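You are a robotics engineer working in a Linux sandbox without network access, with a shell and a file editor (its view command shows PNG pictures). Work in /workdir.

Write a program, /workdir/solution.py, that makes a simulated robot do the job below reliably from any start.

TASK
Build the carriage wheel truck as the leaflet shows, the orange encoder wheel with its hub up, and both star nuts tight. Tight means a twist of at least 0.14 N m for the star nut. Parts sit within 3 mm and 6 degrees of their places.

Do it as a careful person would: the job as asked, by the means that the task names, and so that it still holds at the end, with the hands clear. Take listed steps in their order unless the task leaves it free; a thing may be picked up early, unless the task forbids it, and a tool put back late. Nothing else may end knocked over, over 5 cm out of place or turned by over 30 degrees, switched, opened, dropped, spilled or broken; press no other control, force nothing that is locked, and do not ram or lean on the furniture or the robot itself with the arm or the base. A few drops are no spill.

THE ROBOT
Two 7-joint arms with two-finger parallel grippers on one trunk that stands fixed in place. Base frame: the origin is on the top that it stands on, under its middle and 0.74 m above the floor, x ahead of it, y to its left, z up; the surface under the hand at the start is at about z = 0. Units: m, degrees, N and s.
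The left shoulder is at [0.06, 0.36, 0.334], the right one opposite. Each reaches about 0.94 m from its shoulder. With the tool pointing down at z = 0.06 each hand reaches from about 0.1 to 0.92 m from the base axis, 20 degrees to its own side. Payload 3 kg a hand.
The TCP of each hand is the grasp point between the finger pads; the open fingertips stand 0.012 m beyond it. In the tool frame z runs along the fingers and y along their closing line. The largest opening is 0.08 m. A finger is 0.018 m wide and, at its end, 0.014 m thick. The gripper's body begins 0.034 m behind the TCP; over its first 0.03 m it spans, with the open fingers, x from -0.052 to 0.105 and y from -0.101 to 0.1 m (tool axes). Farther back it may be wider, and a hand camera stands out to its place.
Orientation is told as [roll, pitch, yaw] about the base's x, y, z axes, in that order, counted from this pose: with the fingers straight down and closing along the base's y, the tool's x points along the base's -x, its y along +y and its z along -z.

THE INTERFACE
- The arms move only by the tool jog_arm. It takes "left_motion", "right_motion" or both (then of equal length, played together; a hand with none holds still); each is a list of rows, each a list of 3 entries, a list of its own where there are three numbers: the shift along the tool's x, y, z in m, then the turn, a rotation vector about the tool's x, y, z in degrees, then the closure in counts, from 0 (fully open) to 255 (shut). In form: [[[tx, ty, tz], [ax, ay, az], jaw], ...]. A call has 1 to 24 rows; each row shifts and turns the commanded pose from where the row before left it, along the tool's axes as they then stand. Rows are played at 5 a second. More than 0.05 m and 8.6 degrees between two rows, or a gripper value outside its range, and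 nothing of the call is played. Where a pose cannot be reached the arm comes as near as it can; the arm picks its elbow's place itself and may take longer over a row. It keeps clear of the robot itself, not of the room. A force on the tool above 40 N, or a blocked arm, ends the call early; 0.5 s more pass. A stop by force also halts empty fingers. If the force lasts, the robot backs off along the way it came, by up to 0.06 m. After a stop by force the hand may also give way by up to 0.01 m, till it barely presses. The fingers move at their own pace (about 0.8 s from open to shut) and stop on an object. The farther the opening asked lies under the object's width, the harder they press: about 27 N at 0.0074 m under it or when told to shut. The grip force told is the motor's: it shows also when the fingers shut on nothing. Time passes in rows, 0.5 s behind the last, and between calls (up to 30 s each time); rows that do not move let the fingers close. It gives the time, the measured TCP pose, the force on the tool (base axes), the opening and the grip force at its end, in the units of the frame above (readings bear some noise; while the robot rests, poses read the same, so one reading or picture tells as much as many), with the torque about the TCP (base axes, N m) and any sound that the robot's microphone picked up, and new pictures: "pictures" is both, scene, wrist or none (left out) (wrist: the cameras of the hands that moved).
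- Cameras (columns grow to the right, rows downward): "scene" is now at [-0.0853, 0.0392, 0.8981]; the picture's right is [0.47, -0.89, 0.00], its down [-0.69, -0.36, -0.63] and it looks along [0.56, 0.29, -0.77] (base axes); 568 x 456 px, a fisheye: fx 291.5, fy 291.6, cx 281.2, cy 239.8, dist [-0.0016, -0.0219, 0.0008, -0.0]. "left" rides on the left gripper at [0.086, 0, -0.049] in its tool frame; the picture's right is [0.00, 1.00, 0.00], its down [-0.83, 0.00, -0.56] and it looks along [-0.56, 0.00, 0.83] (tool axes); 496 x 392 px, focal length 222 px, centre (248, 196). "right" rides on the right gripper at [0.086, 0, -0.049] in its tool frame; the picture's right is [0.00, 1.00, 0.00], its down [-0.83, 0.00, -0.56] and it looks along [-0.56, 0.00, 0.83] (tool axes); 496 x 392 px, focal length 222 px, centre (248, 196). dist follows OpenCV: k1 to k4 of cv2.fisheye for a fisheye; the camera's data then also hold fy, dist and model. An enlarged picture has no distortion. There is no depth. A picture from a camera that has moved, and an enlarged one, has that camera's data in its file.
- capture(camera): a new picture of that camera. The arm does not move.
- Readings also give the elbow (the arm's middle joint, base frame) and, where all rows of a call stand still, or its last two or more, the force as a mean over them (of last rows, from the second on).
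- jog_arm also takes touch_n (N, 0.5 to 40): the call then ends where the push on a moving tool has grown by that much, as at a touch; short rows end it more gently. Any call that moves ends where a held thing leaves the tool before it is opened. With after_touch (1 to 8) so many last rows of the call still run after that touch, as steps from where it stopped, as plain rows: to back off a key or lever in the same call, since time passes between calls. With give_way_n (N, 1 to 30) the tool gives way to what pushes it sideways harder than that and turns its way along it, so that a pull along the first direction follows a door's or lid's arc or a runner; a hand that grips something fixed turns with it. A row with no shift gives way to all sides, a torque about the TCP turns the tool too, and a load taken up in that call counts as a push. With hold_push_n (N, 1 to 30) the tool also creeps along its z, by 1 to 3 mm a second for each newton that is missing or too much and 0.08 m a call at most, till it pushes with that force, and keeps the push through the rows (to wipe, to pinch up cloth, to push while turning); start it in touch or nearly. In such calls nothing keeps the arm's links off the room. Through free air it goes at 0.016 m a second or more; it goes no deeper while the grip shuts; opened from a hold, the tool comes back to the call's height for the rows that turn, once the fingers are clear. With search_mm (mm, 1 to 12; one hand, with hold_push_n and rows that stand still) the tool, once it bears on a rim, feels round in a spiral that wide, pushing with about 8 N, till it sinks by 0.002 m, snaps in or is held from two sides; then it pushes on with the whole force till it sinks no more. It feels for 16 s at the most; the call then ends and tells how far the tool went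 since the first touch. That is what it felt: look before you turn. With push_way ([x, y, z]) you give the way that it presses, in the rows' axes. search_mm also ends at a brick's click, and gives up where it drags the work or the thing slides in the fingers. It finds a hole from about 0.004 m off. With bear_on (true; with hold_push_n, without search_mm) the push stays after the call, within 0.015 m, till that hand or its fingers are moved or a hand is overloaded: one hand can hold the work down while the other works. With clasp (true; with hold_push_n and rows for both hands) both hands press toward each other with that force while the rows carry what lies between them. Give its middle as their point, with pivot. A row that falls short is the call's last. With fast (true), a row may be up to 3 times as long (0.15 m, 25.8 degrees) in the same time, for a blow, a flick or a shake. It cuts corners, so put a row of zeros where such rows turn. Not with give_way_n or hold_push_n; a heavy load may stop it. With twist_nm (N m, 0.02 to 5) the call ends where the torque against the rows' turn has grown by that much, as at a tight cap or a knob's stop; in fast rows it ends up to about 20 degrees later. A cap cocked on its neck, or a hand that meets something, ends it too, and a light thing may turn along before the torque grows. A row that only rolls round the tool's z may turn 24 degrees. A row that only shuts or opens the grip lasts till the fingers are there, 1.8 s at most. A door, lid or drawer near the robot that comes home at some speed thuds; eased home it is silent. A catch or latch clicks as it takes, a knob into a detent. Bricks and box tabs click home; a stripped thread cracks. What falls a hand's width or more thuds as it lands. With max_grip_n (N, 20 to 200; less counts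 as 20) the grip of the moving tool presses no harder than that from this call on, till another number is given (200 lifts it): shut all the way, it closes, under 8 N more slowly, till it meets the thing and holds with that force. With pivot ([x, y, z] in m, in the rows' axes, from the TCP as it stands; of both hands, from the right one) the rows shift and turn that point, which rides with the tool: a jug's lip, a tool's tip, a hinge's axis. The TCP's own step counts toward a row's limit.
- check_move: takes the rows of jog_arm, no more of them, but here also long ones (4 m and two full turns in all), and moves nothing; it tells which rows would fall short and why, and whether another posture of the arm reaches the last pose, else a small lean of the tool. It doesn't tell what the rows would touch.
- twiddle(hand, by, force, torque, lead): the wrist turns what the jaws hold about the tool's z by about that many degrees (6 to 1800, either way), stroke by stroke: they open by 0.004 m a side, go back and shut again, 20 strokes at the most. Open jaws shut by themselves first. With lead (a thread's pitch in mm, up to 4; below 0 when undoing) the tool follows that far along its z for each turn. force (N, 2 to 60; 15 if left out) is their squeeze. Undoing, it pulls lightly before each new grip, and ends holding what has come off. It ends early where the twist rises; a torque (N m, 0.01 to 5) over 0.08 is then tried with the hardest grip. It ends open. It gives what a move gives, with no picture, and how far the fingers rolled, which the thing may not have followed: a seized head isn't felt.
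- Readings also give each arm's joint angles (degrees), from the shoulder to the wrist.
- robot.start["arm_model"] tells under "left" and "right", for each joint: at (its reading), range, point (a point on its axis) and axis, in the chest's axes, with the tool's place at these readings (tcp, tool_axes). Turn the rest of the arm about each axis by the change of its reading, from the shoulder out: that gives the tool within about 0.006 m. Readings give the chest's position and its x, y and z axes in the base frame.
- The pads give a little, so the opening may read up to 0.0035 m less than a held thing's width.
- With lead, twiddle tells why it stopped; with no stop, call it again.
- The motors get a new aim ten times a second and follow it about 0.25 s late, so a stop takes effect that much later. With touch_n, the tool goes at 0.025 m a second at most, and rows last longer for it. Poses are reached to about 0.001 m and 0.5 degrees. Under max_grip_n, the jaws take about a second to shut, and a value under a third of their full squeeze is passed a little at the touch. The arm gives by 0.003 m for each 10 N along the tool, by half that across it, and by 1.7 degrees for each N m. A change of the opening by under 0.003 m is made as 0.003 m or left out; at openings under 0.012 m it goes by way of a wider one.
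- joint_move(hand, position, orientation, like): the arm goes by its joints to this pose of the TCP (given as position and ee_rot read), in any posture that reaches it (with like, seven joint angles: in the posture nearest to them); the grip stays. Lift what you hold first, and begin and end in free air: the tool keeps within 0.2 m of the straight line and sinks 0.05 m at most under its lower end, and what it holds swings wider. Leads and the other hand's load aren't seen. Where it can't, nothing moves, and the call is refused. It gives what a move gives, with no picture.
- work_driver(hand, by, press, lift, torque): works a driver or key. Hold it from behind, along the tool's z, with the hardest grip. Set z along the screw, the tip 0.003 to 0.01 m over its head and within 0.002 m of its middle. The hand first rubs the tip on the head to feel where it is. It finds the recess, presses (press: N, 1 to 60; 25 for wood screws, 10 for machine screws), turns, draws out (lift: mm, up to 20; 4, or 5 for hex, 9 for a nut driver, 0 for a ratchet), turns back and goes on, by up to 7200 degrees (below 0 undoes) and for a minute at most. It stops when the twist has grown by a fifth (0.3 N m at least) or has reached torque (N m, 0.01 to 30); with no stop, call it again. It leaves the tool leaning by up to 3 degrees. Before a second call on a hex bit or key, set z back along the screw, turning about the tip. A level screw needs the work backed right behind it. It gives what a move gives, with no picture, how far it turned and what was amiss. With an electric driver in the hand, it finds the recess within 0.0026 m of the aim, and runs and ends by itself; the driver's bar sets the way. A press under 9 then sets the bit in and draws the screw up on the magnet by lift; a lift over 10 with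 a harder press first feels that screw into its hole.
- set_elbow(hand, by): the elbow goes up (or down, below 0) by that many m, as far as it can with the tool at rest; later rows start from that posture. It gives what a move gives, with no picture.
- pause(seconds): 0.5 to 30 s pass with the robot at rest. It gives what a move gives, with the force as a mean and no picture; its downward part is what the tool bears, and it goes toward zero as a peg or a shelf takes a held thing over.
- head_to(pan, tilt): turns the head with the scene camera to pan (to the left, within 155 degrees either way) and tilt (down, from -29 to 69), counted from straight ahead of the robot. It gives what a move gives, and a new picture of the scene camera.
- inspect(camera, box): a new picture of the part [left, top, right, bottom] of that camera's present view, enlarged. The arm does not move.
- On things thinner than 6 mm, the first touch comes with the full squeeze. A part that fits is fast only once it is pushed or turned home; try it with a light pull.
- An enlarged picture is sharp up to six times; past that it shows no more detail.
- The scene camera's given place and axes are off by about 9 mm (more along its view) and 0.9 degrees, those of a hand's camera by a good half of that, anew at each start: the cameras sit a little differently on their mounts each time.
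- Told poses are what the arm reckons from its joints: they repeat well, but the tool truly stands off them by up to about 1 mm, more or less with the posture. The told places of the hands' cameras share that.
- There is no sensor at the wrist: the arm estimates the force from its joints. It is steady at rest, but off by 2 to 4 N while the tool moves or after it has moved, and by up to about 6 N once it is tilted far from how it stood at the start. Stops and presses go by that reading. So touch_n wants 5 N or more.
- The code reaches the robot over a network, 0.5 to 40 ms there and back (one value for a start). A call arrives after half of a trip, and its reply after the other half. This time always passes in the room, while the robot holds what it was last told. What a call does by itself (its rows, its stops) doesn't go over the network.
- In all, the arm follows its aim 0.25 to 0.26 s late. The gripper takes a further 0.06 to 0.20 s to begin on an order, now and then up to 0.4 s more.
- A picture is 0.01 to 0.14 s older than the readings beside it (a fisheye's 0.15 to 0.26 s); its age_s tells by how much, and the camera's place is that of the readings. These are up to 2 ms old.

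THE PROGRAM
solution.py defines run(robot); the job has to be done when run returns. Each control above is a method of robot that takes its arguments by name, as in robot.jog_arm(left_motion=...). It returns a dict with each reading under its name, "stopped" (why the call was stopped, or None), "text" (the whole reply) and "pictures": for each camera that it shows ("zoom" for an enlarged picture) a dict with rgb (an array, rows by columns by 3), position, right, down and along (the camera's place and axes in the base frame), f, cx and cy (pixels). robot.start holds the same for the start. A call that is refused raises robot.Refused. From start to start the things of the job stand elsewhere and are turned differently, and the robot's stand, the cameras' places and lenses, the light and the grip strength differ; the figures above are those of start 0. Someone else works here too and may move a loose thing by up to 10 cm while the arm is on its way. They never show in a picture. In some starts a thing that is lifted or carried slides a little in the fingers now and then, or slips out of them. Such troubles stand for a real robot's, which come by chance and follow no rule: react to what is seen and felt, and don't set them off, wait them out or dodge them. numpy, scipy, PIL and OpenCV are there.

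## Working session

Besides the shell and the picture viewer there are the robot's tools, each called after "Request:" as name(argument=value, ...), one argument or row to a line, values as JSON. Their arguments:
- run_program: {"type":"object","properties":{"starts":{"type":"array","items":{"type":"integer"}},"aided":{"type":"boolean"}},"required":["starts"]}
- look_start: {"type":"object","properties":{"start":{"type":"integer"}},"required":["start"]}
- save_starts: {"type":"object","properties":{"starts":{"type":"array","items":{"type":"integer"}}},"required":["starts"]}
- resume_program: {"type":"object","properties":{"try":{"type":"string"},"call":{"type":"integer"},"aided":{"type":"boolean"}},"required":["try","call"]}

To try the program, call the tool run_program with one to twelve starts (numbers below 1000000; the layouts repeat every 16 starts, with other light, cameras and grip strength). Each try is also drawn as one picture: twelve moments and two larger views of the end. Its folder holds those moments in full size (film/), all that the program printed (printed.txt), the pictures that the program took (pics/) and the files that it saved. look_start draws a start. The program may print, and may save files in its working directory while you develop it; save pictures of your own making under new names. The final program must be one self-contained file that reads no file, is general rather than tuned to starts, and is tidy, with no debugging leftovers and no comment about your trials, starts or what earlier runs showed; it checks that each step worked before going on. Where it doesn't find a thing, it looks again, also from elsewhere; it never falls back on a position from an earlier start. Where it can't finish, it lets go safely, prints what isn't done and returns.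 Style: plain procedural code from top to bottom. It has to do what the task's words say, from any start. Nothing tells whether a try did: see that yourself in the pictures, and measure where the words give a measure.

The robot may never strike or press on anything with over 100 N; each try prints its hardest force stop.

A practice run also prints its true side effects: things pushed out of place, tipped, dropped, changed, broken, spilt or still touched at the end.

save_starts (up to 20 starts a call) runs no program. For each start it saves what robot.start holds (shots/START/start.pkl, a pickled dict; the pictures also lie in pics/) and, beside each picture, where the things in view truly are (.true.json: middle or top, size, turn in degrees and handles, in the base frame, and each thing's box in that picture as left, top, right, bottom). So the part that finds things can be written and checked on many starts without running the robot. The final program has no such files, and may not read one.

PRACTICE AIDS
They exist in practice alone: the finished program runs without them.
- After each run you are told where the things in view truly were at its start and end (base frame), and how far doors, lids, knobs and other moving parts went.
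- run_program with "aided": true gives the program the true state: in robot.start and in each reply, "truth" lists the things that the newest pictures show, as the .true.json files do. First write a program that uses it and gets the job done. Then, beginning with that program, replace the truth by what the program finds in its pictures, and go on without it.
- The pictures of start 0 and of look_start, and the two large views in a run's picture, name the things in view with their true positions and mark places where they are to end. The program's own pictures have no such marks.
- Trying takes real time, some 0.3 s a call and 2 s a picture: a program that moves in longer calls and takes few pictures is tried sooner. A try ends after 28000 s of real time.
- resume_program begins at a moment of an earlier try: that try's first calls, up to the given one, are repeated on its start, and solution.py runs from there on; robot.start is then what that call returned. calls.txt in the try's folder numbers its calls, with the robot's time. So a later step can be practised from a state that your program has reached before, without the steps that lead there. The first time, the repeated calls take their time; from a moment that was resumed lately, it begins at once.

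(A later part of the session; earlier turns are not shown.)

```bash
cd /workdir; sed -n 1,420p solution.py
```

```text
"""Builds the carriage wheel truck.

The head camera finds the parts. The hand cameras, calibrated on their own finger
pads, measure each part on the table and again in the grip, and measure the plate
just before a part goes onto a stud. Lengths are in m, angles in degrees.
"""
import cv2
import numpy as np
from scipy.ndimage import gaussian_filter1d
from scipy.spatial.transform import Rotation

# ---------------------------------------------------------------- geometry

UP = np.array([0.0, 0.0, 1.0])
TOOL_DOWN = np.diag([-1.0, 1.0, -1.0])


def turn(vector):
    """Rotation matrix of a rotation vector in degrees."""
    return cv2.Rodrigues(np.radians(np.asarray(vector, float)))[0]


def turn_vector(matrix):
    return Rotation.from_matrix(matrix).as_rotvec(degrees=True)


def tool_axes(yaw, lean=0.0):
    """Tool pointing down; a lean raises its camera side."""
    return turn([0, 0, yaw]) @ turn([0, lean, 0]) @ TOOL_DOWN


def bearing(v):
    return np.degrees(np.arctan2(v[1], v[0]))


def wrap(angle, period=360.0):
    return (angle + period / 2) % period - period / 2


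def at(xy, z):
    return np.array([xy[0], xy[1], z])


def apart(a, b):
    """Distance as seen from above."""
    return np.hypot(a[0] - b[0], a[1] - b[1])


def box_corners(half_x, half_y, z0, z1):
    return np.array([[a * half_x, b * half_y, z] for a in (-1, 1) for b in (-1, 1) for z in (z0, z1)])


def project(view, points):
    """Pixels of points in a view: a picture with its camera's place and axes."""
    d = (np.asarray(points, float) - view["place"]) @ view["axes"]
    if "dist" in view:
        r = np.maximum(np.hypot(d[..., 0], d[..., 1]), 1e-9)
        angle = np.arctan2(r, d[..., 2])
        scale = angle * (1 + sum(k * angle ** (2 * i + 2) for i, k in enumerate(view["dist"]))) / r
    else:
        scale = 1 / np.maximum(d[..., 2], 1e-3)
    return np.stack([view["cx"] + view["f"] * d[..., 0] * scale, view["cy"] + view["f"] * d[..., 1] * scale], -1)


def inside(view, pixels, margin):
    height, width = view["rgb"].shape[:2]
    return ((pixels > margin) & (pixels < np.array([width, height]) - margin)).all(-1)


# ---------------------------------------------------------------- fitting edge models to pictures
# A model is a list of edges. An edge has sample points, its direction there, the way in which
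# its colour channel falls off, and the channel's name ("any" is a step in lightness either way).

def channel(rgb, name):
    """A colour channel, measured against the brightness round about."""
    r, g, b = np.moveaxis(rgb.astype(np.float32), -1, 0)
    light = (r + g + b) / 3
    value = {"green": (g - r) / 2, "warm": (r - b) / 2, "dark": -light}.get(name, light)
    return value / (cv2.GaussianBlur(light, (0, 0), 20) + 12)


def line_edge(a, b, outward, colour, count):
    a, b = np.array(a, float), np.array(b, float)
    points = a + np.linspace(0, 1, count)[:, None] * (b - a)
    return points, np.tile(b - a, (count, 1)), np.tile(np.array(outward, float), (count, 1)), colour


def arc_edge(radius, z, colour, start=0.0, span=360.0, count=40, centre=(0.0, 0.0)):
    angle = np.radians(start + span * (np.arange(count) + 0.5) / count)
    out = np.stack([np.cos(angle), np.sin(angle), 0 * angle], 1)
    return at(centre, z) + radius * out, np.cross(UP, out), out, colour


def rim_edge(eye, radius, z, chamfer, colour, span=150.0, count=36):
    """The outline of a chamfered cylinder: the far side of its top, or at z = 0 the near side of its foot."""
    way = 1 if z > 0 else -1
    points, tangents, out, _ = arc_edge(radius, z, colour, bearing(-way * eye) - span / 2, span, count)
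    facing = ((eye - points) * (out + way * UP)).sum(1) > 0
    return points - chamfer * np.where((facing == (way > 0))[:, None], way * UP, out), tangents, out, colour


def strongest_step(image, pixels, normals, reach, either_way):
    """Offset and size of the steepest fall of an image along each normal."""
    s = np.arange(-reach - 3, reach + 3.01, 0.5)
    along = normals[:, ::-1] * [-1, 1]
    profile = 0
    for k in range(-2, 3):
        grid = ((pixels + k * along - 0.5)[:, None] + s[:, None] * normals[:, None]).astype(np.float32)
        profile = profile + cv2.remap(image, grid[..., 0], grid[..., 1], cv2.INTER_LINEAR,
                                      borderMode=cv2.BORDER_REPLICATE) / 5
    fall = -gaussian_filter1d(profile, 1.6, axis=1, order=1)
    fall = np.abs(fall) if either_way else fall
    i = fall[:, 6:-6].argmax(1) + 6
    a, b, c = (fall[np.arange(len(i)), i + k] for k in (-1, 0, 1))
    offset = s[i] + 0.5 * np.clip(0.5 * (a - c) / np.minimum(a - 2 * b + c, -1e-9), -1, 1)
    return offset, 2 * b * ((b >= a) & (b >= c))


def drawn_edges(view, model, place, axes):
    """Each edge of a placed model in a view: its visible points, their pixels and normals, its channel."""
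    for points, tangents, outward, colour in model((view["place"] - place) @ axes):
        world = points @ axes.T + place
        pixels = project(view, world)
        tangent = project(view, world + 1e-3 * tangents @ axes.T) - pixels
        normals = tangent[:, ::-1] * [1, -1] / np.linalg.norm(tangent, axis=1, keepdims=True).clip(1e-12)
        normals *= np.sign(((project(view, world + 1e-5 * outward @ axes.T) - pixels) * normals).sum(1))[:, None]
        seen = inside(view, pixels, 5) & ~hidden_by_fingers(view, world)
        if seen.any():
            if colour not in view:
                view[colour] = channel(view["rgb"], colour)
            yield points[seen], pixels[seen], normals[seen], colour


def match_edges(view, model, place, axes, reach):
    """Pairs a placed model's points with edge pixels. Also tells how many points were sought."""
    found, sought = [(np.zeros((0, 3)), np.zeros((0, 2)), np.zeros((0, 2)))], 0
    for points, pixels, normals, colour in drawn_edges(view, model, place, axes):
        offset, size = strongest_step(view[colour], pixels, normals, reach, colour == "any")
        hits = pixels + offset[:, None] * normals
        good = (size > 0.02) & inside(view, hits, 4)
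        found.append((points[good], hits[good], normals[good]))
        sought += len(points)
    return [np.vstack(column) for column in zip(*found)], sought


def edge_share(view, model, place, axes):
    """The share of a placed model's points that lie on an edge."""
    (points, hits, normals), sought = match_edges(view, model, place, axes, 3)
    misfit = ((project(view, points @ axes.T + place) - hits) * normals).sum(1)
    return (np.abs(misfit) < 1.5).sum() / max(20, sought)


def hidden_by_fingers(view, points):
    """Which points lie behind the fingers of the hand that carries the camera."""
    hidden = np.zeros(len(points), bool)
    if "tool" in view:
        place, axes, opening = view["tool"]
        eye = (view["place"] - place) @ axes
        rays = (points - place) @ axes - eye
        for x in (0.0095, 0.003, -0.003, -0.0095):
            t = (x - eye[0]) / np.minimum(rays[:, 0], -1e-6)
            y, z = np.abs(eye[1] + t * rays[:, 1]) - opening / 2, eye[2] + t * rays[:, 2]
            splay = np.maximum(0, -0.006 - z)
            hidden |= (t < 1) & (z < 0.0125) & (y > -0.0006 + 0.6 * splay) & (y < 0.016 + splay)
    return hidden


def fit_pose(sights, place, axes, spread, reaches, centre=(0, 0, 0)):
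    """Fits a rigid pose to edges in (view, model) pairs.

    spread: how far the start may be off, as a shift (m) and a turn about centre (degrees).
    reaches: the search widths in pixels, round by round.
    Returns the place, the axes and the share of the model's points that lie on an edge.
    """
    spread = np.array(spread, float)
    pivot = place + axes @ centre

    def pose(x):
        rotation = turn(x[3:] * spread[3:])
        return pivot + rotation @ (place - pivot) + x[:3] * spread[:3], rotation @ axes

    def misfit(x):
        p, a = pose(x)
        return np.concatenate([((project(view, points @ a.T + p) - hits) * normals).sum(1)
                               for (view, _), ((points, hits, normals), _) in zip(sights, pairs)])

    x = np.zeros(6)
    for reach in reaches:
        pairs = [match_edges(view, model, *pose(x), reach) for view, model in sights]
        for scale in np.maximum(0.6, reach * np.array([0.4, 0.2, 0.1, 0.1])):
            r = misfit(x)
            slopes = np.stack([(misfit(x + 1e-3 * e) - r) / 1e-3 for e in np.eye(6)], 1)
            weight = 0.25 / (scale ** 2 + r ** 2)
            x = x - np.linalg.solve(slopes.T @ (slopes * weight[:, None]) + np.eye(6), slopes.T @ (weight * r) + x)
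    share = (np.abs(misfit(x)) < 1.5).sum() / max(20, sum(sought for _, sought in pairs))
    return (*pose(x), share)


def slide_onto_edges(view, model, poses, reach):
    """Shifts each of some trial poses across a view. Returns the one with the most of the model on edges."""
    shifts = np.stack(np.meshgrid(*[np.arange(-reach, reach + 1, 2)] * 2), -1).reshape(-1, 2)
    height, width = view["rgb"].shape[:2]
    slopes, best = {}, (-np.inf, *poses[0])
    for place, axes in poses:
        score = np.zeros(len(shifts))
        for _, pixels, normals, colour in drawn_edges(view, model, place, axes):
            if colour not in slopes:
                slopes[colour] = np.dstack(np.gradient(cv2.GaussianBlur(view[colour], (0, 0), 1.5))[::-1])
            u, v = np.moveaxis((pixels + shifts[:, None]).astype(int), -1, 0)
            fall = -(slopes[colour][v.clip(0, height - 1), u.clip(0, width - 1)] * normals).sum(-1)
            score += np.tanh((np.abs(fall) if colour == "any" else fall) / 0.05).sum(1)
        if score.max() > best[0]:
            depth = (place - view["place"]) @ view["axes"][:, 2]
            best = score.max(), place + view["axes"][:, :2] @ shifts[score.argmax()] * depth / view["f"], axes
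    return best[1:]


# ---------------------------------------------------------------- the things' shapes
# Each model gives the edges that an eye sees. A thing's origin is the middle of its underside.

def pad_model(opening):
    """The black finger pads, in the tool frame."""
    edges = []
    for side in (-1, 1):
        y = side * (opening / 2 + np.array([0.0015, 0.0065, 0.00812, 0.00945]))
        edges += [line_edge((0.0092, y[3], -0.004), (0.0092, y[3], 0.008), (0, side, 0), "dark", 12),
                  line_edge((0.00694, y[0], 0.01123), (0.00694, y[1], 0.01123), UP, "dark", 8),
                  line_edge((-0.00766, y[0], -0.006), (-0.00766, y[1], -0.006), -UP, "dark", 8),
                  line_edge((-0.007, y[2], -0.006), (0.005, y[2], -0.006), (0, side, 0), "dark", 12)]
    return lambda eye: edges


def plate_model(ends=True, sides=True, rough=False):
    """The plate's top edges. A side face that is in view mirrors the table, so its edge is only a rough one."""
    faces = [((1, 0, 0), 0.11985, 0.036, 24)] * ends + [((0, 1, 0), 0.03985, 0.116, 48)] * sides

    def model(eye):
        edges = []
        for out, half, run, count in faces:
            for normal in (np.array(out), -np.array(out)):
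                if rough or eye @ normal < half:
                    middle, along = normal * half + 0.0125 * UP, np.cross(UP, normal) * run
                    edges.append(line_edge(middle - along, middle + along, normal, "green", count))
        return edges
    return model


def spacer_model(eye):
    """The outline and, from high up, the top's near rims, since the side may only mirror what it stands on."""
    near, slope = bearing(eye), (eye[2] - 0.01) / np.hypot(*eye[:2])
    edges = [rim_edge(eye, 0.009, z, 0.00058, "warm") for z in ((0.01, 0.0) if slope < 3 else (0.01,))]
    if slope > 1.3:
        points, tangents, outward, _ = arc_edge(0.00525, 0.01, "warm", near - 75, 150, 24)
        edges += [(points, tangents, -outward, "warm"), arc_edge(0.009, 0.00942, "warm", near - 50, 100, 18)]
    return edges


def wheel_model(eye):
    return [arc_edge(0.0097, 0.018, "dark"), arc_edge(0.007, 0.018, "light", count=30),
            rim_edge(eye, 0.026, 0.018, 0.0009, "any", 170), rim_edge(eye, 0.026, 0.0, 0.0009, "any", 130, 26)]


def encoder_model(eye):
    """The hole, the black tyre where it shows, and the orange outline as it is from below, from above or aslant."""
    near, slope = bearing(eye), (eye[2] - 0.025) / np.hypot(*eye[:2])

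    def tyre(inner_z, outer_z):
        return [arc_edge(0.01846, inner_z, "warm", near - 70, 140, 36),
                arc_edge(0.0195, outer_z, "dark", near - 70, 140, 30)]

    if eye[2] < 0:
        return tyre(0.0039, 0.0064) + [arc_edge(0.0035, 0.0003, "dark", count=24),
                                       arc_edge(0.0182, 0.0002, "warm", near + 105, 150, 30)]
    edges = [arc_edge(0.0035, 0.0243, "dark", count=24)]
    if slope > 5:
        return edges + [arc_edge(0.01846, 0.0106, "warm", count=60)]
    edges += tyre(0.0072, 0.0047)
    if slope > 1.3:
        return edges + [rim_edge(eye, 0.01846, 0.0111, 0.0005, "warm", 150, 30)]
    return edges + [rim_edge(eye, 0.01846, 0.0, 0.0005, "warm", 100, 24),
                    rim_edge(eye, 0.008, 0.025, 0.0005, "warm", 120, 20)]


def bar_model(eye):
    edges = [arc_edge(radius, 0.01, "any", count=20, centre=(x, 0))
             for x, radius in ((-0.08, 0.0047), (0, 0.0037), (0.08, 0.0047))]
    return edges + [line_edge((-0.094, y, 0.01), (0.094, y, 0.01), (0, y, 0), "any", 30) for y in (-0.013, 0.013)]


def nut_model(eye):
    """The hole, from below also the collar, and the seven-pointed star: each flank where it stands out the most."""
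    edges = [arc_edge(0.0043, 0.016, "dark", count=30)]
    if eye[2] < 0:
        edges = [arc_edge(0.00515, 0.0, "dark", count=30), arc_edge(0.0092, 0.001, "light", count=30)]
    levels = ((0.0159, 0.01325, 0.0043), (0.01617, 0.0137, 0.01515), (0.01535, 0.01295, 0.016))
    for tip in np.arange(7) * STAR:
        for valley in (tip - STAR / 2, tip + STAR / 2):
            a, b = turn([0, 0, tip])[:, 0], turn([0, 0, valley])[:, 0]
            if abs(eye[2]) > 4 * np.hypot(*eye[:2]) or not 55 < abs(wrap(bearing(a + b) - bearing(eye))) < 105:
                p, q = max(((at(outer * a, z), at(inner * b, z)) for outer, inner, z in levels),
                           key=lambda ends: (sum(ends) / 2 - eye) @ (a + b) / abs(ends[0][2] - eye[2]))
                edges.append(line_edge(0.85 * p + 0.15 * q, 0.15 * p + 0.85 * q, a + b, "dark", 6))
    return edges


def star_model(eye):
    """The rim of a nut's top face, which shows whether that face is dark or glares."""
    edges = [arc_edge(0.0043, 0.016, "dark", count=30)]
    for tip in np.arange(7) * STAR:
        for valley in (tip - STAR / 2, tip + STAR / 2):
            a, b = turn([0, 0, tip])[:, 0], turn([0, 0, valley])[:, 0]
            p, q = at(0.01535 * a, 0.016), at(0.01295 * b, 0.016)
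            edges.append(line_edge(0.85 * p + 0.15 * q, 0.15 * p + 0.85 * q, a + b, "any", 6))
    return edges


def outline_model(kind):
    """The rough outline of a round part from any side."""
    drums, colour = KINDS[kind]["drums"], KINDS[kind]["colour"]

    def model(eye):
        edges, near = [], bearing(eye)
        for radius, low, high in drums:
            half = np.degrees(np.arccos(radius / max(radius, np.hypot(*eye[:2]))))
            for z, way in ((low, -1), (high, 1)):
                start, span = (near + half, 360 - 2 * half) if way * (eye[2] - z) > 0 else (near - half, 2 * half)
                points, tangents, out, _ = arc_edge(radius, z, colour, start, span, int(span * radius * 15))
                edges.append((points, tangents, out + way * UP))
            for out in (turn([0, 0, near + side])[:, 0] for side in (-half, half) if half):
                edges.append(line_edge(radius * out + low * UP, radius * out + high * UP, out, colour, 8)[:3])
        points, tangents, outward = (np.vstack(column) for column in zip(*edges))
        rays = points + np.linspace(-0.2, 0.2, 81)[:, None, None] * (points - eye)
        r, z = np.hypot(rays[..., 0], rays[..., 1]), rays[..., 2]
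        within = [(r < radius - 0.0005) & (z > low + 0.0003) & (z < high - 0.0003) for radius, low, high in drums]
        free = ~np.any(within, (0, 1))
        return [(points[free], tangents[free], outward[free], colour)]
    return model


# half: half the length and width. width: where it is gripped. shelf: the fingertips stay above this.
# drums: radius, low and high end of its round pieces. rests: the tilts at which it may come to rest after a fall.
KINDS = {
    "spacer": dict(half=(0.009, 0.009), height=0.010, width=0.018, shelf=0.0, model=spacer_model,
                   drums=[(0.009, 0.0, 0.01)], colour="warm", rests=(90,)),
    "wheel": dict(half=(0.026, 0.026), height=0.018, width=0.052, shelf=0.0, model=wheel_model,
                  drums=[(0.0257, 0.0, 0.018)], colour="any", rests=(90,)),
    "encoder": dict(half=(0.0196, 0.0196), height=0.025, width=0.016, shelf=0.011, model=encoder_model,
                    drums=[(0.0184, 0.0, 0.011), (0.008, 0.011, 0.025)], colour="warm", rests=(90, 127, 180)),
    "bar": dict(half=(0.098, 0.013), height=0.010, width=0.026, shelf=0.0, model=bar_model, rests=()),
    "nut": dict(half=(0.016, 0.016), height=0.016, width=0.032, shelf=0.003, model=nut_model,
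                drums=[(0.015, 0.0035, 0.016), (0.0095, 0.0, 0.0035)], colour="dark", rests=(90, 180)),
}
PLATE_TOP, STUD_TOP, PIN_TOP, STUD_OFFSET, PITCH, STAR = 0.014, 0.076, 0.060, 0.08, 0.00125, 360 / 7


def kind_corners(kind, place, axes):
    return box_corners(*KINDS[kind]["half"], 0, KINDS[kind]["height"]) @ axes.T + place


def new_part(kind, place, yaw, score):
    """studied: it is known how it lies. perched: it lies on top of something, or leans on it."""
    return dict(kind=kind, place=place, yaw=yaw, tilt=np.eye(3), score=score, studied=False, perched=False)


def part_axes(part):
    return part["tilt"] @ turn([0, 0, part["yaw"]])


# ---------------------------------------------------------------- finding things in a top view

def top_view(views, x0, x1, y0, y1):
    """Views from one place laid flat on the table, a pixel to the millimetre. Rows run along x."""
    x, y = np.meshgrid(np.arange(x0, x1, 0.001), np.arange(y0, y1, 0.001), indexing="ij")
    points = np.stack([x, y, 0 * x + 0.01], -1)
    rgb, seen = np.zeros(points.shape, np.uint8), np.zeros(x.shape, bool)
    for view in views:
        pixels = project(view, points).astype(np.float32)
        shown = inside(view, pixels, 1) & ~hidden_by_fingers(view, points.reshape(-1, 3)).reshape(x.shape)
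        shown &= np.hypot(x - view["place"][0], y - view["place"][1]) < 1.5 * view["place"][2]
        rgb[shown] = cv2.remap(view["rgb"], pixels - 0.5, None, cv2.INTER_LINEAR)[shown]
        seen |= shown
    logs = np.log(rgb.astype(np.float32) + 8)
    logs -= np.median(logs[seen], 0) if seen.any() else 0
    logs[~seen] = 0
    r, g, b = np.moveaxis(logs, -1, 0)
    return dict(corner=np.array([x0, y0]), eye=views[0]["place"], seen=seen,
                light=(r + g + b) / 3, red=r - g, yellow=g - b)


def ring_mean(image, inner, outer):
    radius = np.hypot(*np.mgrid[-outer:outer + 1, -outer:outer + 1])
    kernel = ((radius >= inner) & (radius <= outer)).astype(np.float32)
    return cv2.filter2D(image, -1, kernel / kernel.sum(), borderType=cv2.BORDER_REPLICATE)


def shifted(image, distance, angle):
    """At each pixel, the image's value that far off in that direction."""
    shift = np.array([[1, 0, -distance * np.sin(np.radians(angle))], [0, 1, -distance * np.cos(np.radians(angle))]])
    return cv2.warpAffine(image, shift, image.shape[::-1], borderMode=cv2.BORDER_REPLICATE)


def round_about(image, radius, patch=5):
    """Eight samples on a circle round each pixel, in rising order."""
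    smooth = cv2.blur(image, (patch, patch))
    return np.sort([shifted(smooth, radius, angle) for angle in range(0, 360, 45)], 0)


def likeness(top, kind):
    """How much each pixel looks like the middle of a round part. 1 is just enough."""
    light, red, yellow = top["light"], top["red"], top["yellow"]
    if kind == "encoder":
        return (ring_mean(red, 0, 16) - np.maximum(0, round_about(red, 36)[5])) / 0.4
    if kind == "wheel":
        face = round_about(light, 17, 3)[1]
        return np.minimum((face - ring_mean(light, 0, 9)) / 0.25, (face - round_about(light, 37)[5]) / 0.12)
    if kind == "nut":
        return (ring_mean(-light - np.abs(red) - np.abs(yellow), 0, 13) + round_about(light, 26)[1]) / 0.35
    brass = yellow - np.maximum(0, 1.5 * (red - 0.6 * yellow)) - np.maximum(0, -2 * red)
    return (ring_mean(brass, 0, 9) - np.maximum(0, round_about(yellow * (red > -0.15), 22)[5])) / 0.25
```

```bash
cd /workdir/dev; grep -n "trial" p*.py | grep -v "^prod"; sed -i 's/some trial poses/some candidate poses/; s/\btrials\b/candidates/g' p1_head.py p2_geom.py p3_fit.py p3m_models.py p4_find.py p5_arm.py p6_plan.py p7_look.py p8_job.py; cp prod.py /tmp/prod_before.py; ./mkd.sh; diff /tmp/prod_before.py prod.py; awk 'length>120' prod.py; grep -n "candidates" prod.py
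```

```text
p3_fit.py:131:    """Shifts each of some trial poses across a view. Returns the one with the most of the model on edges."""
p7_look.py:158:    """Fits a part, from the likeliest of some trial poses at one height. Only a perched one may tilt or rise."""
p7_look.py:266:        trials = [(centre + depth * (centre - view["place"]) - tilted @ middle, tilted)
p7_look.py:268:        slid = fit_pose([sight], *slide_onto_edges(*sight, trials, 70), wide, (10, 6, 3, 3), middle)
1906 prod.py
200c200
<     """Shifts each of some trial poses across a view. Returns the one with the most of the model on edges."""
---
>     """Shifts each of some candidate poses across a view. Returns the one with the most of the model on edges."""
1099c1099
<     """Fits a part, from the likeliest of some trial poses at one height. Only a perched one may tilt or rise."""
---
>     """Fits a part, from the likeliest of some candidate poses at one height. Only a perched one may tilt or rise."""
1207c1207
<         trials = [(centre + depth * (centre - view["place"]) - tilted @ middle, tilted)
---
>         candidates = [(centre + depth * (centre - view["place"]) - tilted @ middle, tilted)
1209c1209
<         slid = fit_pose([sight], *slide_onto_edges(*sight, trials, 70), wide, (10, 6, 3, 3), middle)
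---
>         slid = fit_pose([sight], *slide_onto_edges(*sight, candidates, 70), wide, (10, 6, 3, 3), middle)
1207:        candidates = [(centre + depth * (centre - view["place"]) - tilted @ middle, tilted)
1209:        slid = fit_pose([sight], *slide_onto_edges(*sight, candidates, 70), wide, (10, 6, 3, 3), middle)
```

```bash
cd /workdir; sed -n 420,900p dev/prod.py
```

```text
def find_parts(top, fallen_wheel):
    """Everything that looks like a part, each kind with the likeliest first.

    fallen_wheel: a wheel may stand on its rim, so that any small light patch counts as a doubtful one.
    """
    found, light = [], top["light"]

    def take_peaks(kind, score, radius, free, yaws=None):
        for _ in range(30):
            row, column = np.unravel_index((score * free).argmax(), score.shape)
            if score[row, column] * free[row, column] < 1:
                break
            place = at(top["corner"] + np.array([row, column]) / 1000, 0.0)
            found.append(new_part(kind, place, 0.0 if yaws is None else yaws[row, column], score[row, column]))
            cv2.circle(free, (int(column), int(row)), radius, 0, -1)

    free = top["seen"].astype(np.float32)
    for kind, radius in (("encoder", 30), ("wheel", 34), ("nut", 24), ("spacer", 16)):
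        take_peaks(kind, likeness(top, kind), radius, free)
    hole = free * cv2.dilate(round_about(light, 8, 3)[1] - ring_mean(light, 0, 3), np.ones((3, 3)))
    best, yaws = np.zeros(free.shape), np.zeros(free.shape)
    for yaw in range(180):
        three = np.minimum(hole, np.minimum(shifted(hole, 80, yaw), shifted(hole, -80, yaw))) / 0.3
        yaws[three > best] = yaw
        best = np.maximum(best, three)
    take_peaks("bar", best, 100, free.copy(), yaws)
    if fallen_wheel:
        patch = ring_mean(light, 0, 9) - round_about(light, 42)[6] + np.minimum(0, round_about(top["red"], 25)[3])
        take_peaks("wheel", 1 + 0.4 * np.tanh(patch - 0.12), 34, free)
    return found


def find_plates(top):
    """Places and yaws of green patches of the plate's size."""
    green = cv2.morphologyEx((cv2.blur(top["red"], (3, 3)) < -0.2).astype(np.uint8), cv2.MORPH_OPEN, np.ones((3, 3)))
    green = cv2.morphologyEx(green, cv2.MORPH_CLOSE, cv2.getStructuringElement(cv2.MORPH_ELLIPSE, (41, 41)))
    found = []
    for outline in cv2.findContours(green, cv2.RETR_EXTERNAL, cv2.CHAIN_APPROX_SIMPLE)[0]:
        corners = cv2.boxPoints(cv2.minAreaRect(outline))[:, ::-1] / 1000
        short, long = sorted(np.diff(corners[:3], axis=0), key=np.linalg.norm)
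        if 0.215 < np.linalg.norm(long) < 0.27 and 0.065 < np.linalg.norm(short) < 0.105:
            found.append((at(top["corner"] + corners.mean(0), 0.0), bearing(long)))
    return found


def find_leaflet(top):
    """The middle of the leaflet's lower edge and the way that it faces away: a long step up to white paper."""
    light = cv2.resize(top["light"], None, fx=0.5, fy=0.5, interpolation=cv2.INTER_AREA)
    middle = np.array(light.shape[::-1]) / 2
    best = 0.6, None
    for yaw in range(-40, 41):
        spin = cv2.getRotationMatrix2D(tuple(middle), -yaw, 1)
        level = cv2.warpAffine(light, spin, light.shape[::-1], borderMode=cv2.BORDER_REPLICATE)
        step = np.minimum(level[14:] - level[:-14], level[10:-4] - level[6:-8]) / 0.2
        score = cv2.blur(step.clip(-1, 1), (210, 1), borderType=cv2.BORDER_CONSTANT)
        row, column = np.unravel_index(score.argmax(), score.shape)
        if score.max() > best[0]:
            pixel = cv2.invertAffineTransform(spin) @ [column, row + 7, 1]
            best = score.max(), (at(top["corner"] + pixel[::-1] / 500, 0.0), yaw)
    return best[1]


def behind_leaflet(leaflet, eye, place):
    """Whether the leaflet's face hides a place on the table from an eye."""
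    if leaflet is None:
        return False
    axes = turn([0, 0, leaflet[1]]) @ turn([0, 20, 0])
    eye, place = (eye - leaflet[0]) @ axes, (place - leaflet[0]) @ axes
    if place[0] < -0.005 or eye[0] > 0:
        return False
    return abs(eye[1] + (place[1] - eye[1]) * eye[0] / (eye[0] - place[0])) < 0.225


# ---------------------------------------------------------------- moving the arms
# A pose is [x, y, z, yaw, lean]. The yaw is not wrapped, so it also tells how far the wrist is wound.

SIDE = {"left": 1, "right": -1}
TRAVEL_Z = 0.12
OPEN_POSTURE = [40, -30, 0, 140, 0, 70, 0]

# For each hand: its pose and opening, what it holds, how its camera is mounted, and the poses that it shuns.
ARMS = {}

# plate, leaflet: place and yaw. measured_by: the hand that measured the plate last. seats: where the parts belong.
# loose: the parts lying about. lost: the hand that lost a part, and where. dropped: the kinds that may lie overturned.
# head_error: the head camera's offset. leeway: how much nearer than usual a hand may go to the leaflet.
WORLD = {}


class Trouble(Exception):
    """Something did not work and has to be tried anew."""


def pose_of(place, yaw, lean=0.0):
    return np.array([*place, yaw, lean], float)


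def raised(pose, z=TRAVEL_Z):
    return pose_of(at(pose, z), *pose[3:])


def backed(pose, distance):
    """The pose that far back along the fingers."""
    return pose_of(pose[:3] - distance * tool_axes(*pose[3:])[:, 2], *pose[3:])


def heading(hand, place):
    """The direction from an arm's base to a place."""
    return bearing((place[0] - 0.06, place[1] - 0.36 * SIDE[hand]))


def wound(hand, place, yaw):
    """About the angle of the last joint."""
    return SIDE[hand] * (yaw - heading(hand, place))


def note(reply):
    for hand, arm in ARMS.items():
        place = np.array(reply[hand + "_position"])
        axes = Rotation.from_euler("xyz", reply[hand + "_ee_rot"], degrees=True).as_matrix() @ TOOL_DOWN
        rough_yaw = heading(hand, place) + SIDE[hand] * reply[hand + "_joint angles"][6]
        yaw = rough_yaw + wrap(bearing(axes[:, 1]) - 90 - rough_yaw)
        arm.update(place=place, axes=axes, opening=reply[hand + "_width"],
                   pose=pose_of(place, yaw, np.degrees(np.arctan2(axes[2, 0], -axes[2, 2]))))
    return reply


def settle(robot):
    note(robot.pause(seconds=0.5))


def steps(start, goals, shift, angle):
    """Poses on the way through some goals, no farther apart than this."""
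    poses = []
    for goal in goals:
        way = goal - start
        count = int(max(1, np.ceil(np.linalg.norm(way[:3]) / shift), np.ceil(np.linalg.norm(way[3:]) / angle)))
        poses += [start + way * (i + 1) / count for i in range(count)]
        start = goal
    return poses


def rows_through(hand, poses):
    place, axes, rows = ARMS[hand]["place"], ARMS[hand]["axes"], []
    for pose in poses:
        goal = tool_axes(*pose[3:])
        rows.append([((pose[:3] - place) @ axes).tolist(), turn_vector(axes.T @ goal).tolist(), ARMS[hand]["jaw"]])
        place, axes = pose[:3], goal
    return rows


def is_empty(hand):
    """Whether the fingers are shut farther than any part lets them."""
    return ARMS[hand]["opening"] < 0.012


def check_grip(hand):
    if ARMS[hand]["held"] and is_empty(hand):
        raise Trouble(f"the {ARMS[hand]['held']['kind']} has slipped out of the fingers")


def jog(robot, hand, rows, **options):
    """Plays rows. Tells whether they ran to their end."""
    reply = note(robot.jog_arm(**{hand + "_motion": rows}, **options))
    if "left the tool" in reply["text"]:
        settle(robot)
    check_grip(hand)
    return not reply["stopped"] and "stopped in row" not in reply["text"]


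def move(robot, hand, *goals):
    """Moves in straight lines through some goals."""
    for goal in goals:
        poses = steps(ARMS[hand]["pose"], [goal], 0.04, 7.5)
        if not jog(robot, hand, rows_through(hand, poses[:24])):
            raise Trouble("a move was stopped")
        miss = ARMS[hand]["pose"] - poses[:24][-1]
        if np.linalg.norm(miss[:3]) > 0.008 or np.abs(miss[3:]).max() > 3:
            raise Trouble("the arm fell short")
        if len(poses) > 24:
            move(robot, hand, goal)


def why_not(robot, hand, goals):
    """Why the arm could not go through some goals, or None if it can."""
    try:
        rows = rows_through(hand, steps(ARMS[hand]["pose"], goals, 1.0, 45))
        text = robot.check_move(**{hand + "_motion": rows})["text"]
    except robot.Refused as refusal:
        return str(refusal)
    return text if "short" in text else None


def rise(robot, hand, *goals):
    """Moves up through some goals, or beside them where the robot's own body is in the way."""
    arm = ARMS[hand]
    for size in (0, 0.005, 0.015, 0.04, 0.07, 0.1):
        for angle in range(0, 360 if size else 1, 45):
            way = [goal + pose_of(size * turn([0, 0, angle])[:, 0], 0) for goal in goals]
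            poses = steps(arm["pose"], way, 0.005, 5)
            if size < 0.02 or clearance(poses, arm["opening"], obstacles(), arm["held"]) > 0.002:
                if not why_not(robot, hand, way):
                    return move(robot, hand, *way)
    return move(robot, hand, *goals)


def shift(robot, hand, way, step=0.004, **options):
    """Shifts the tool without turning it. Tells whether it went all the way."""
    arm = ARMS[hand]
    count = int(np.clip(np.ceil(np.linalg.norm(way) / step), 1, 24))
    row = [(way @ arm["axes"] / count).tolist(), [0, 0, 0], arm["jaw"]]
    return jog(robot, hand, [row] * count, **options)


def aim(robot, hand, point, target, tolerance):
    """Brings a point of the tool over a target by small corrections."""
    arm = ARMS[hand]
    for _ in range(8):
        miss = target - arm["place"] - arm["axes"] @ point
        if np.hypot(*miss[:2]) < tolerance and abs(miss[2]) < 0.0012:
            break
        shift(robot, hand, 0.65 * miss)
        settle(robot)


def set_jaws(robot, hand, opening, **options):
    ARMS[hand]["jaw"] = int(round(255 * (1 - min(opening, 0.08) / 0.08)))
    jog(robot, hand, [[[0, 0, 0], [0, 0, 0], ARMS[hand]["jaw"]]], **options)


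def grip(robot, hand, kind, force):
    """Shuts the fingers on a part."""
    set_jaws(robot, hand, 0.0, max_grip_n=force)
    settle(robot)
    return fits_fingers(hand, kind)


def fits_fingers(hand, kind):
    """Whether the fingers stand as far apart as a part is wide."""
    return abs(ARMS[hand]["opening"] + 0.001 - KINDS[kind]["width"]) < 0.004


def hub(hand, z, yaw=None, lean=0.0):
    """A pose in the open middle of the table."""
    place = (0.36, 0.12 * SIDE[hand], z)
    return pose_of(place, heading(hand, place) if yaw is None else yaw, lean)


def park_pose(hand):
    return pose_of((0.33, 0.7 * SIDE[hand], 0.42), 45 * SIDE[hand])


def park(robot, hand):
    """Takes an arm to its side of the table, out of the head camera's view."""
    if not ARMS[hand]["parked"]:
        way = find_way(robot, hand, [hub(hand, 0.3)])
        move(robot, hand, *(way or [raised(ARMS[hand]["pose"], 0.3), hub(hand, 0.3)]), park_pose(hand))
        ARMS[hand]["parked"] = True


def use(robot, hand):
    """Makes this the working arm."""
    for other in ARMS:
        if other != hand:
            park(robot, other)
    if ARMS[hand]["parked"]:
        ARMS[hand]["parked"] = False
        move(robot, hand, hub(hand, 0.3))
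    if not ARMS[hand]["calibrated"]:
        calibrate(robot, hand)


# ---------------------------------------------------------------- the hand cameras

CAMERA_PLACE = np.array([0.086, 0.0, -0.049])
CAMERA_AXES = turn([0, -34.25, 0]) @ turn([0, 0, 90])


def hand_view(robot, hand, points=None, margin=8):
    """A picture from a hand camera, enlarged round some points if any are given."""
    arm = ARMS[hand]
    camera = dict(place=arm["place"] + arm["axes"] @ arm["mount"][0], axes=arm["axes"] @ arm["mount"][1])
    if points is None:
        picture = robot.capture(camera=hand)["pictures"][hand]
    else:
        pixels, size = project({**arm["lens"], **camera}, points), np.array(arm["lens"]["rgb"].shape[1::-1])
        low, high = (pixels.min(0) - margin).clip(0, size), (pixels.max(0) + margin).clip(0, size)
        half = size / 2 * np.clip(((high - low) / size).max(), 1 / 6, 1)
        middle = np.clip((low + high) / 2, half, size - half)
        box = [int(round(edge)) for edge in (*(middle - half), *(middle + half))]
        picture = robot.inspect(camera=hand, box=box)["pictures"]["zoom"]
    return dict({key: picture[key] for key in ("rgb", "f", "cx", "cy")}, **camera,
                tool=(arm["place"], arm["axes"], arm["opening"]))


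def calibrate(robot, hand):
    """Finds how the camera truly sits on the hand, from where it sees the finger pads."""
    arm = ARMS[hand]
    set_jaws(robot, hand, 0.08)

    def sight(sides, margin):
        pads = np.vstack([box_corners(0.0095, 0.006, -0.007, 0.012) + [0, side * (arm["opening"] / 2 + 0.005), 0]
                          for side in sides])
        view = hand_view(robot, hand, pads @ arm["axes"].T + arm["place"], margin)
        del view["tool"]
        return dict(view, place=CAMERA_PLACE, axes=CAMERA_AXES), pad_model(arm["opening"])

    for attempt in range(4):
        settle(robot)
        arm["mount"], spread = (CAMERA_PLACE, CAMERA_AXES), [0.005] * 3 + [0.6] * 3
        both = sight((-1, 1), 45)
        depths = [(-CAMERA_PLACE * k, np.eye(3)) for k in np.arange(-0.22, 0.23, 0.02)]
        place, axes, _ = fit_pose([both], *slide_onto_edges(*both, depths, 60), spread, (8, 5, 3))
        arm["mount"] = axes.T @ (CAMERA_PLACE - place), axes.T @ CAMERA_AXES
        place, axes, share = fit_pose([sight((-1,), 6), sight((1,), 6)], place, np.eye(3), spread, (15, 8, 4, 3))
        arm["mount"] = axes.T @ (CAMERA_PLACE - place), axes.T @ CAMERA_AXES
        if share > 0.9 - 0.1 * attempt:
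            arm["calibrated"] = True
            return
        move(robot, hand, hub(hand, 0.3, heading(hand, arm["place"]) - SIDE[hand] * (45 + 45 * attempt), 15))
    raise Trouble("the finger pads were not seen")


# ---------------------------------------------------------------- keeping clear of things

def pillar(xy, radius, top):
    """Points on the top and the side of an upright cylinder."""
    rings = [(r, top) for r in np.arange(radius, 0, -0.008)] + [(radius, z) for z in np.arange(top, 0, -0.012)[1:]]
    return np.vstack([arc_edge(r, z, "", count=max(6, int(r / 0.0012)), centre=xy)[0] for r, z in rings])


def sheet(place, axes, half_x, half_y, spacing=0.009):
    x, y = np.meshgrid(*[np.linspace(-half, half, int(2 * half / spacing) + 2) for half in (half_x, half_y)])
    return place + np.stack([x.ravel(), y.ravel()], 1) @ axes[:, :2].T


def part_points(kind, place, axes):
    shape = KINDS[kind]
    if kind == "bar":
        return sheet(place + shape["height"] * axes[:, 2], axes, *shape["half"])
    return pillar((0, 0), shape["half"][0], shape["height"]) @ axes.T + place


def seat_place(seat):
    """Where the underside of a part belongs."""
    place, yaw = WORLD["plate"]
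    return place + turn([0, 0, yaw]) @ [seat["stud"] * STUD_OFFSET, 0, seat["z"]]


def support(place):
    """The height of the top on which a loose part would lie at a place."""
    if WORLD["plate"] is None:
        return 0.0
    x, y, _ = np.abs((place - WORLD["plate"][0]) @ turn([0, 0, WORLD["plate"][1]]))
    tops = [PLATE_TOP if x < 0.12 and y < 0.04 else 0.0]
    for seat in WORLD["seats"]:
        on_wheel = seat["kind"] == "wheel" and apart(place, seat_place(seat)) < 0.026
        on_bar = seat["kind"] == "bar" and x < 0.098 and y < 0.013
        if seat["filled"] and (on_wheel or on_bar):
            tops.append(seat["z"] + KINDS[seat["kind"]]["height"])
    return max(tops)


def wanted(kind):
    return sum(seat["kind"] == kind and not seat["filled"] for seat in WORLD["seats"])


def likely_parts(kind):
    """The loose parts of a kind, no more of them than are still wanted."""
    parts = [part for part in WORLD["loose"] if part["kind"] == kind]
    return sorted(parts, key=lambda part: -part["score"])[:wanted(kind)]


def obstacles(but=None):
    """Points on everything that stands on the table. With a part: all but that part and what it lies on."""
    points = [pillar((0, 0), 0.05, 0.06), sheet(np.array([0.015, 0, 0.1]), np.eye(3), 0.05, 0.025)]
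    points += [part_points(part["kind"], part["place"], part_axes(part)) for part in WORLD["loose"] if part is not but
               and (part["score"] > 1.5 or any(part is likely for likely in likely_parts(part["kind"])))]
    if WORLD["leaflet"] is not None:
        edge, axes = WORLD["leaflet"][0], turn([0, 0, WORLD["leaflet"][1]])
        for slope in (-1, 1):
            middle = edge + axes @ [0.092 + 0.052 * slope + WORLD["leeway"], 0, 0.135]
            points.append(sheet(middle, axes @ turn([0, 70 * slope, 0]), 0.145, 0.22 - WORLD["leeway"], 0.014))
    if WORLD["plate"] is not None:
        axes = turn([0, 0, WORLD["plate"][1]])
        points.append(sheet(WORLD["plate"][0] + PLATE_TOP * UP, axes, 0.12, 0.04))
        for stud, top in ((-1, STUD_TOP), (0, PIN_TOP), (1, STUD_TOP)):
            points.append(pillar(seat_place(dict(stud=stud, z=0)), 0.004, top))
        points += [part_points(seat["kind"], seat_place(seat), axes) for seat in WORLD["seats"] if seat["filled"]]
    points = np.vstack(points)
    return points[(points - but["place"]) @ but["tilt"][:, 2] > 0.002] if but else points


def hand_boxes(opening):
    """Low and high corners, in the tool frame, of boxes round the fingers, body, camera and wrist."""
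    y = opening / 2
    return np.array([[[-0.010, y, -0.008], [0.010, y + 0.013, 0.012]],
                     [[-0.010, -y - 0.013, -0.008], [0.010, -y, 0.012]],
                     [[-0.012, y, -0.036], [0.012, y + 0.026, -0.008]],
                     [[-0.012, -y - 0.026, -0.036], [0.012, -y, -0.008]],
                     [[-0.028, -0.105, -0.17], [0.028, 0.105, -0.034]],
                     [[-0.055, -0.022, -0.10], [0.108, 0.022, -0.044]],
                     [[-0.055, -0.055, -0.30], [0.055, 0.055, -0.10]]])


def gap(points, boxes):
    outside = np.maximum(0, np.maximum(boxes[:, None, 0] - points, points - boxes[:, None, 1]))
    return np.sqrt((outside ** 2).sum(-1).min(initial=1.0))


def clearance(poses, opening, points, held=None):
    """The least distance from the hand, and from what it holds, to the points."""
    boxes, least = hand_boxes(opening), 1.0
    for pose in poses:
        near = (points[np.hypot(*(points[:, :2] - pose[:2]).T) < 0.25] - pose[:3]) @ tool_axes(*pose[3:])
        least = min(least, gap(near, boxes))
        if held:
            corners = kind_corners(held["kind"], 0, np.eye(3))
            least = min(least, gap((near - held["place"]) @ held["axes"], corners[None, [0, -1]]))
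    return least


def alike(poses, pose):
    return (np.abs(poses - pose) < [0.05, 0.05, 1, 25, 8]).all(-1)


def shun(hand, pose):
    """Notes that a pose did not work, so that others are preferred from now on."""
    ARMS[hand]["shunned"] = np.vstack([ARMS[hand]["shunned"], pose])


def strain(hand, pose):
    """How awkward a pose is for an arm: 0 is easy, infinity is out of reach."""
    fingers = tool_axes(*pose[3:])[:, 2]
    flange = pose[:3] - 0.21 * fingers
    reach = flange - [0.06, 0.36 * SIDE[hand], 0.333]
    wrist = np.hypot(reach @ fingers, np.linalg.norm(np.cross(reach, fingers)) - 0.088)
    angle, other_arm = wound(hand, pose, pose[3]), apart(flange, (0.06, -0.36 * SIDE[hand]))
    if not (0.16 < wrist < 0.68 and -200 < angle < 110 and other_arm > 0.14):
        return np.inf
    crowding = 60 * max(0, 0.23 - wrist) + 15 * max(0, 0.3 - other_arm)
    setbacks = alike(ARMS[hand]["shunned"], pose).sum()
    return crowding + wrist + ((angle + 25) / 130) ** 2 + abs(pose[4]) / 20 + 1.5 * setbacks


def find_way(robot, hand, goals):
    """A clear way to the first goal from which the arm can go on through the others, or None."""
    arm, goal = ARMS[hand], goals[0]
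    start, points = arm["pose"], obstacles()

    def middle(pose):
        return hub(hand, max(TRAVEL_Z, goal[2]), pose[3] - heading(hand, pose) + hub(hand, 0)[3], pose[4])

    for way in ([goal], [middle(goal), goal], [middle(start), middle(goal), goal]):
        if clearance(steps(start, way, 0.02, 10), arm["opening"], points, arm["held"]) > 0.005:
            reason = why_not(robot, hand, way + goals[1:])
            if not reason:
                return way
            if "no clear posture" in reason:
                break
    return None


def unfold(robot, hand):
    """Frees an arm that has folded up so far that no straight way leads back to the middle of the table."""
    if not find_way(robot, hand, [hub(hand, TRAVEL_Z)]):
        goal = hub(hand, 0.4)
        rise(robot, hand, raised(ARMS[hand]["pose"], 0.35))
        note(robot.joint_move(hand=hand, position=goal[:3].tolist(), orientation=[0, 0, goal[3]], like=OPEN_POSTURE))


def first(entry):
    return entry[0]


def rank(hand, options, opening, points, least=0.002):
    """Cost and poses of the options whose poses are clear of the points, the best first."""
    ranked = []
    for poses in options:
```

```bash
cd /workdir; cp dev/prod.py solution.py; mkdir -p dev_v45 && cp dev/p*.py dev_v45/; python3 -c "import ast;ast.parse(open('solution.py').read())"; md5sum solution.py dev/prod.py
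```

```text
b257eb2c444db7c7da760dcc5ba6f452  solution.py
b257eb2c444db7c7da760dcc5ba6f452  dev/prod.py
```

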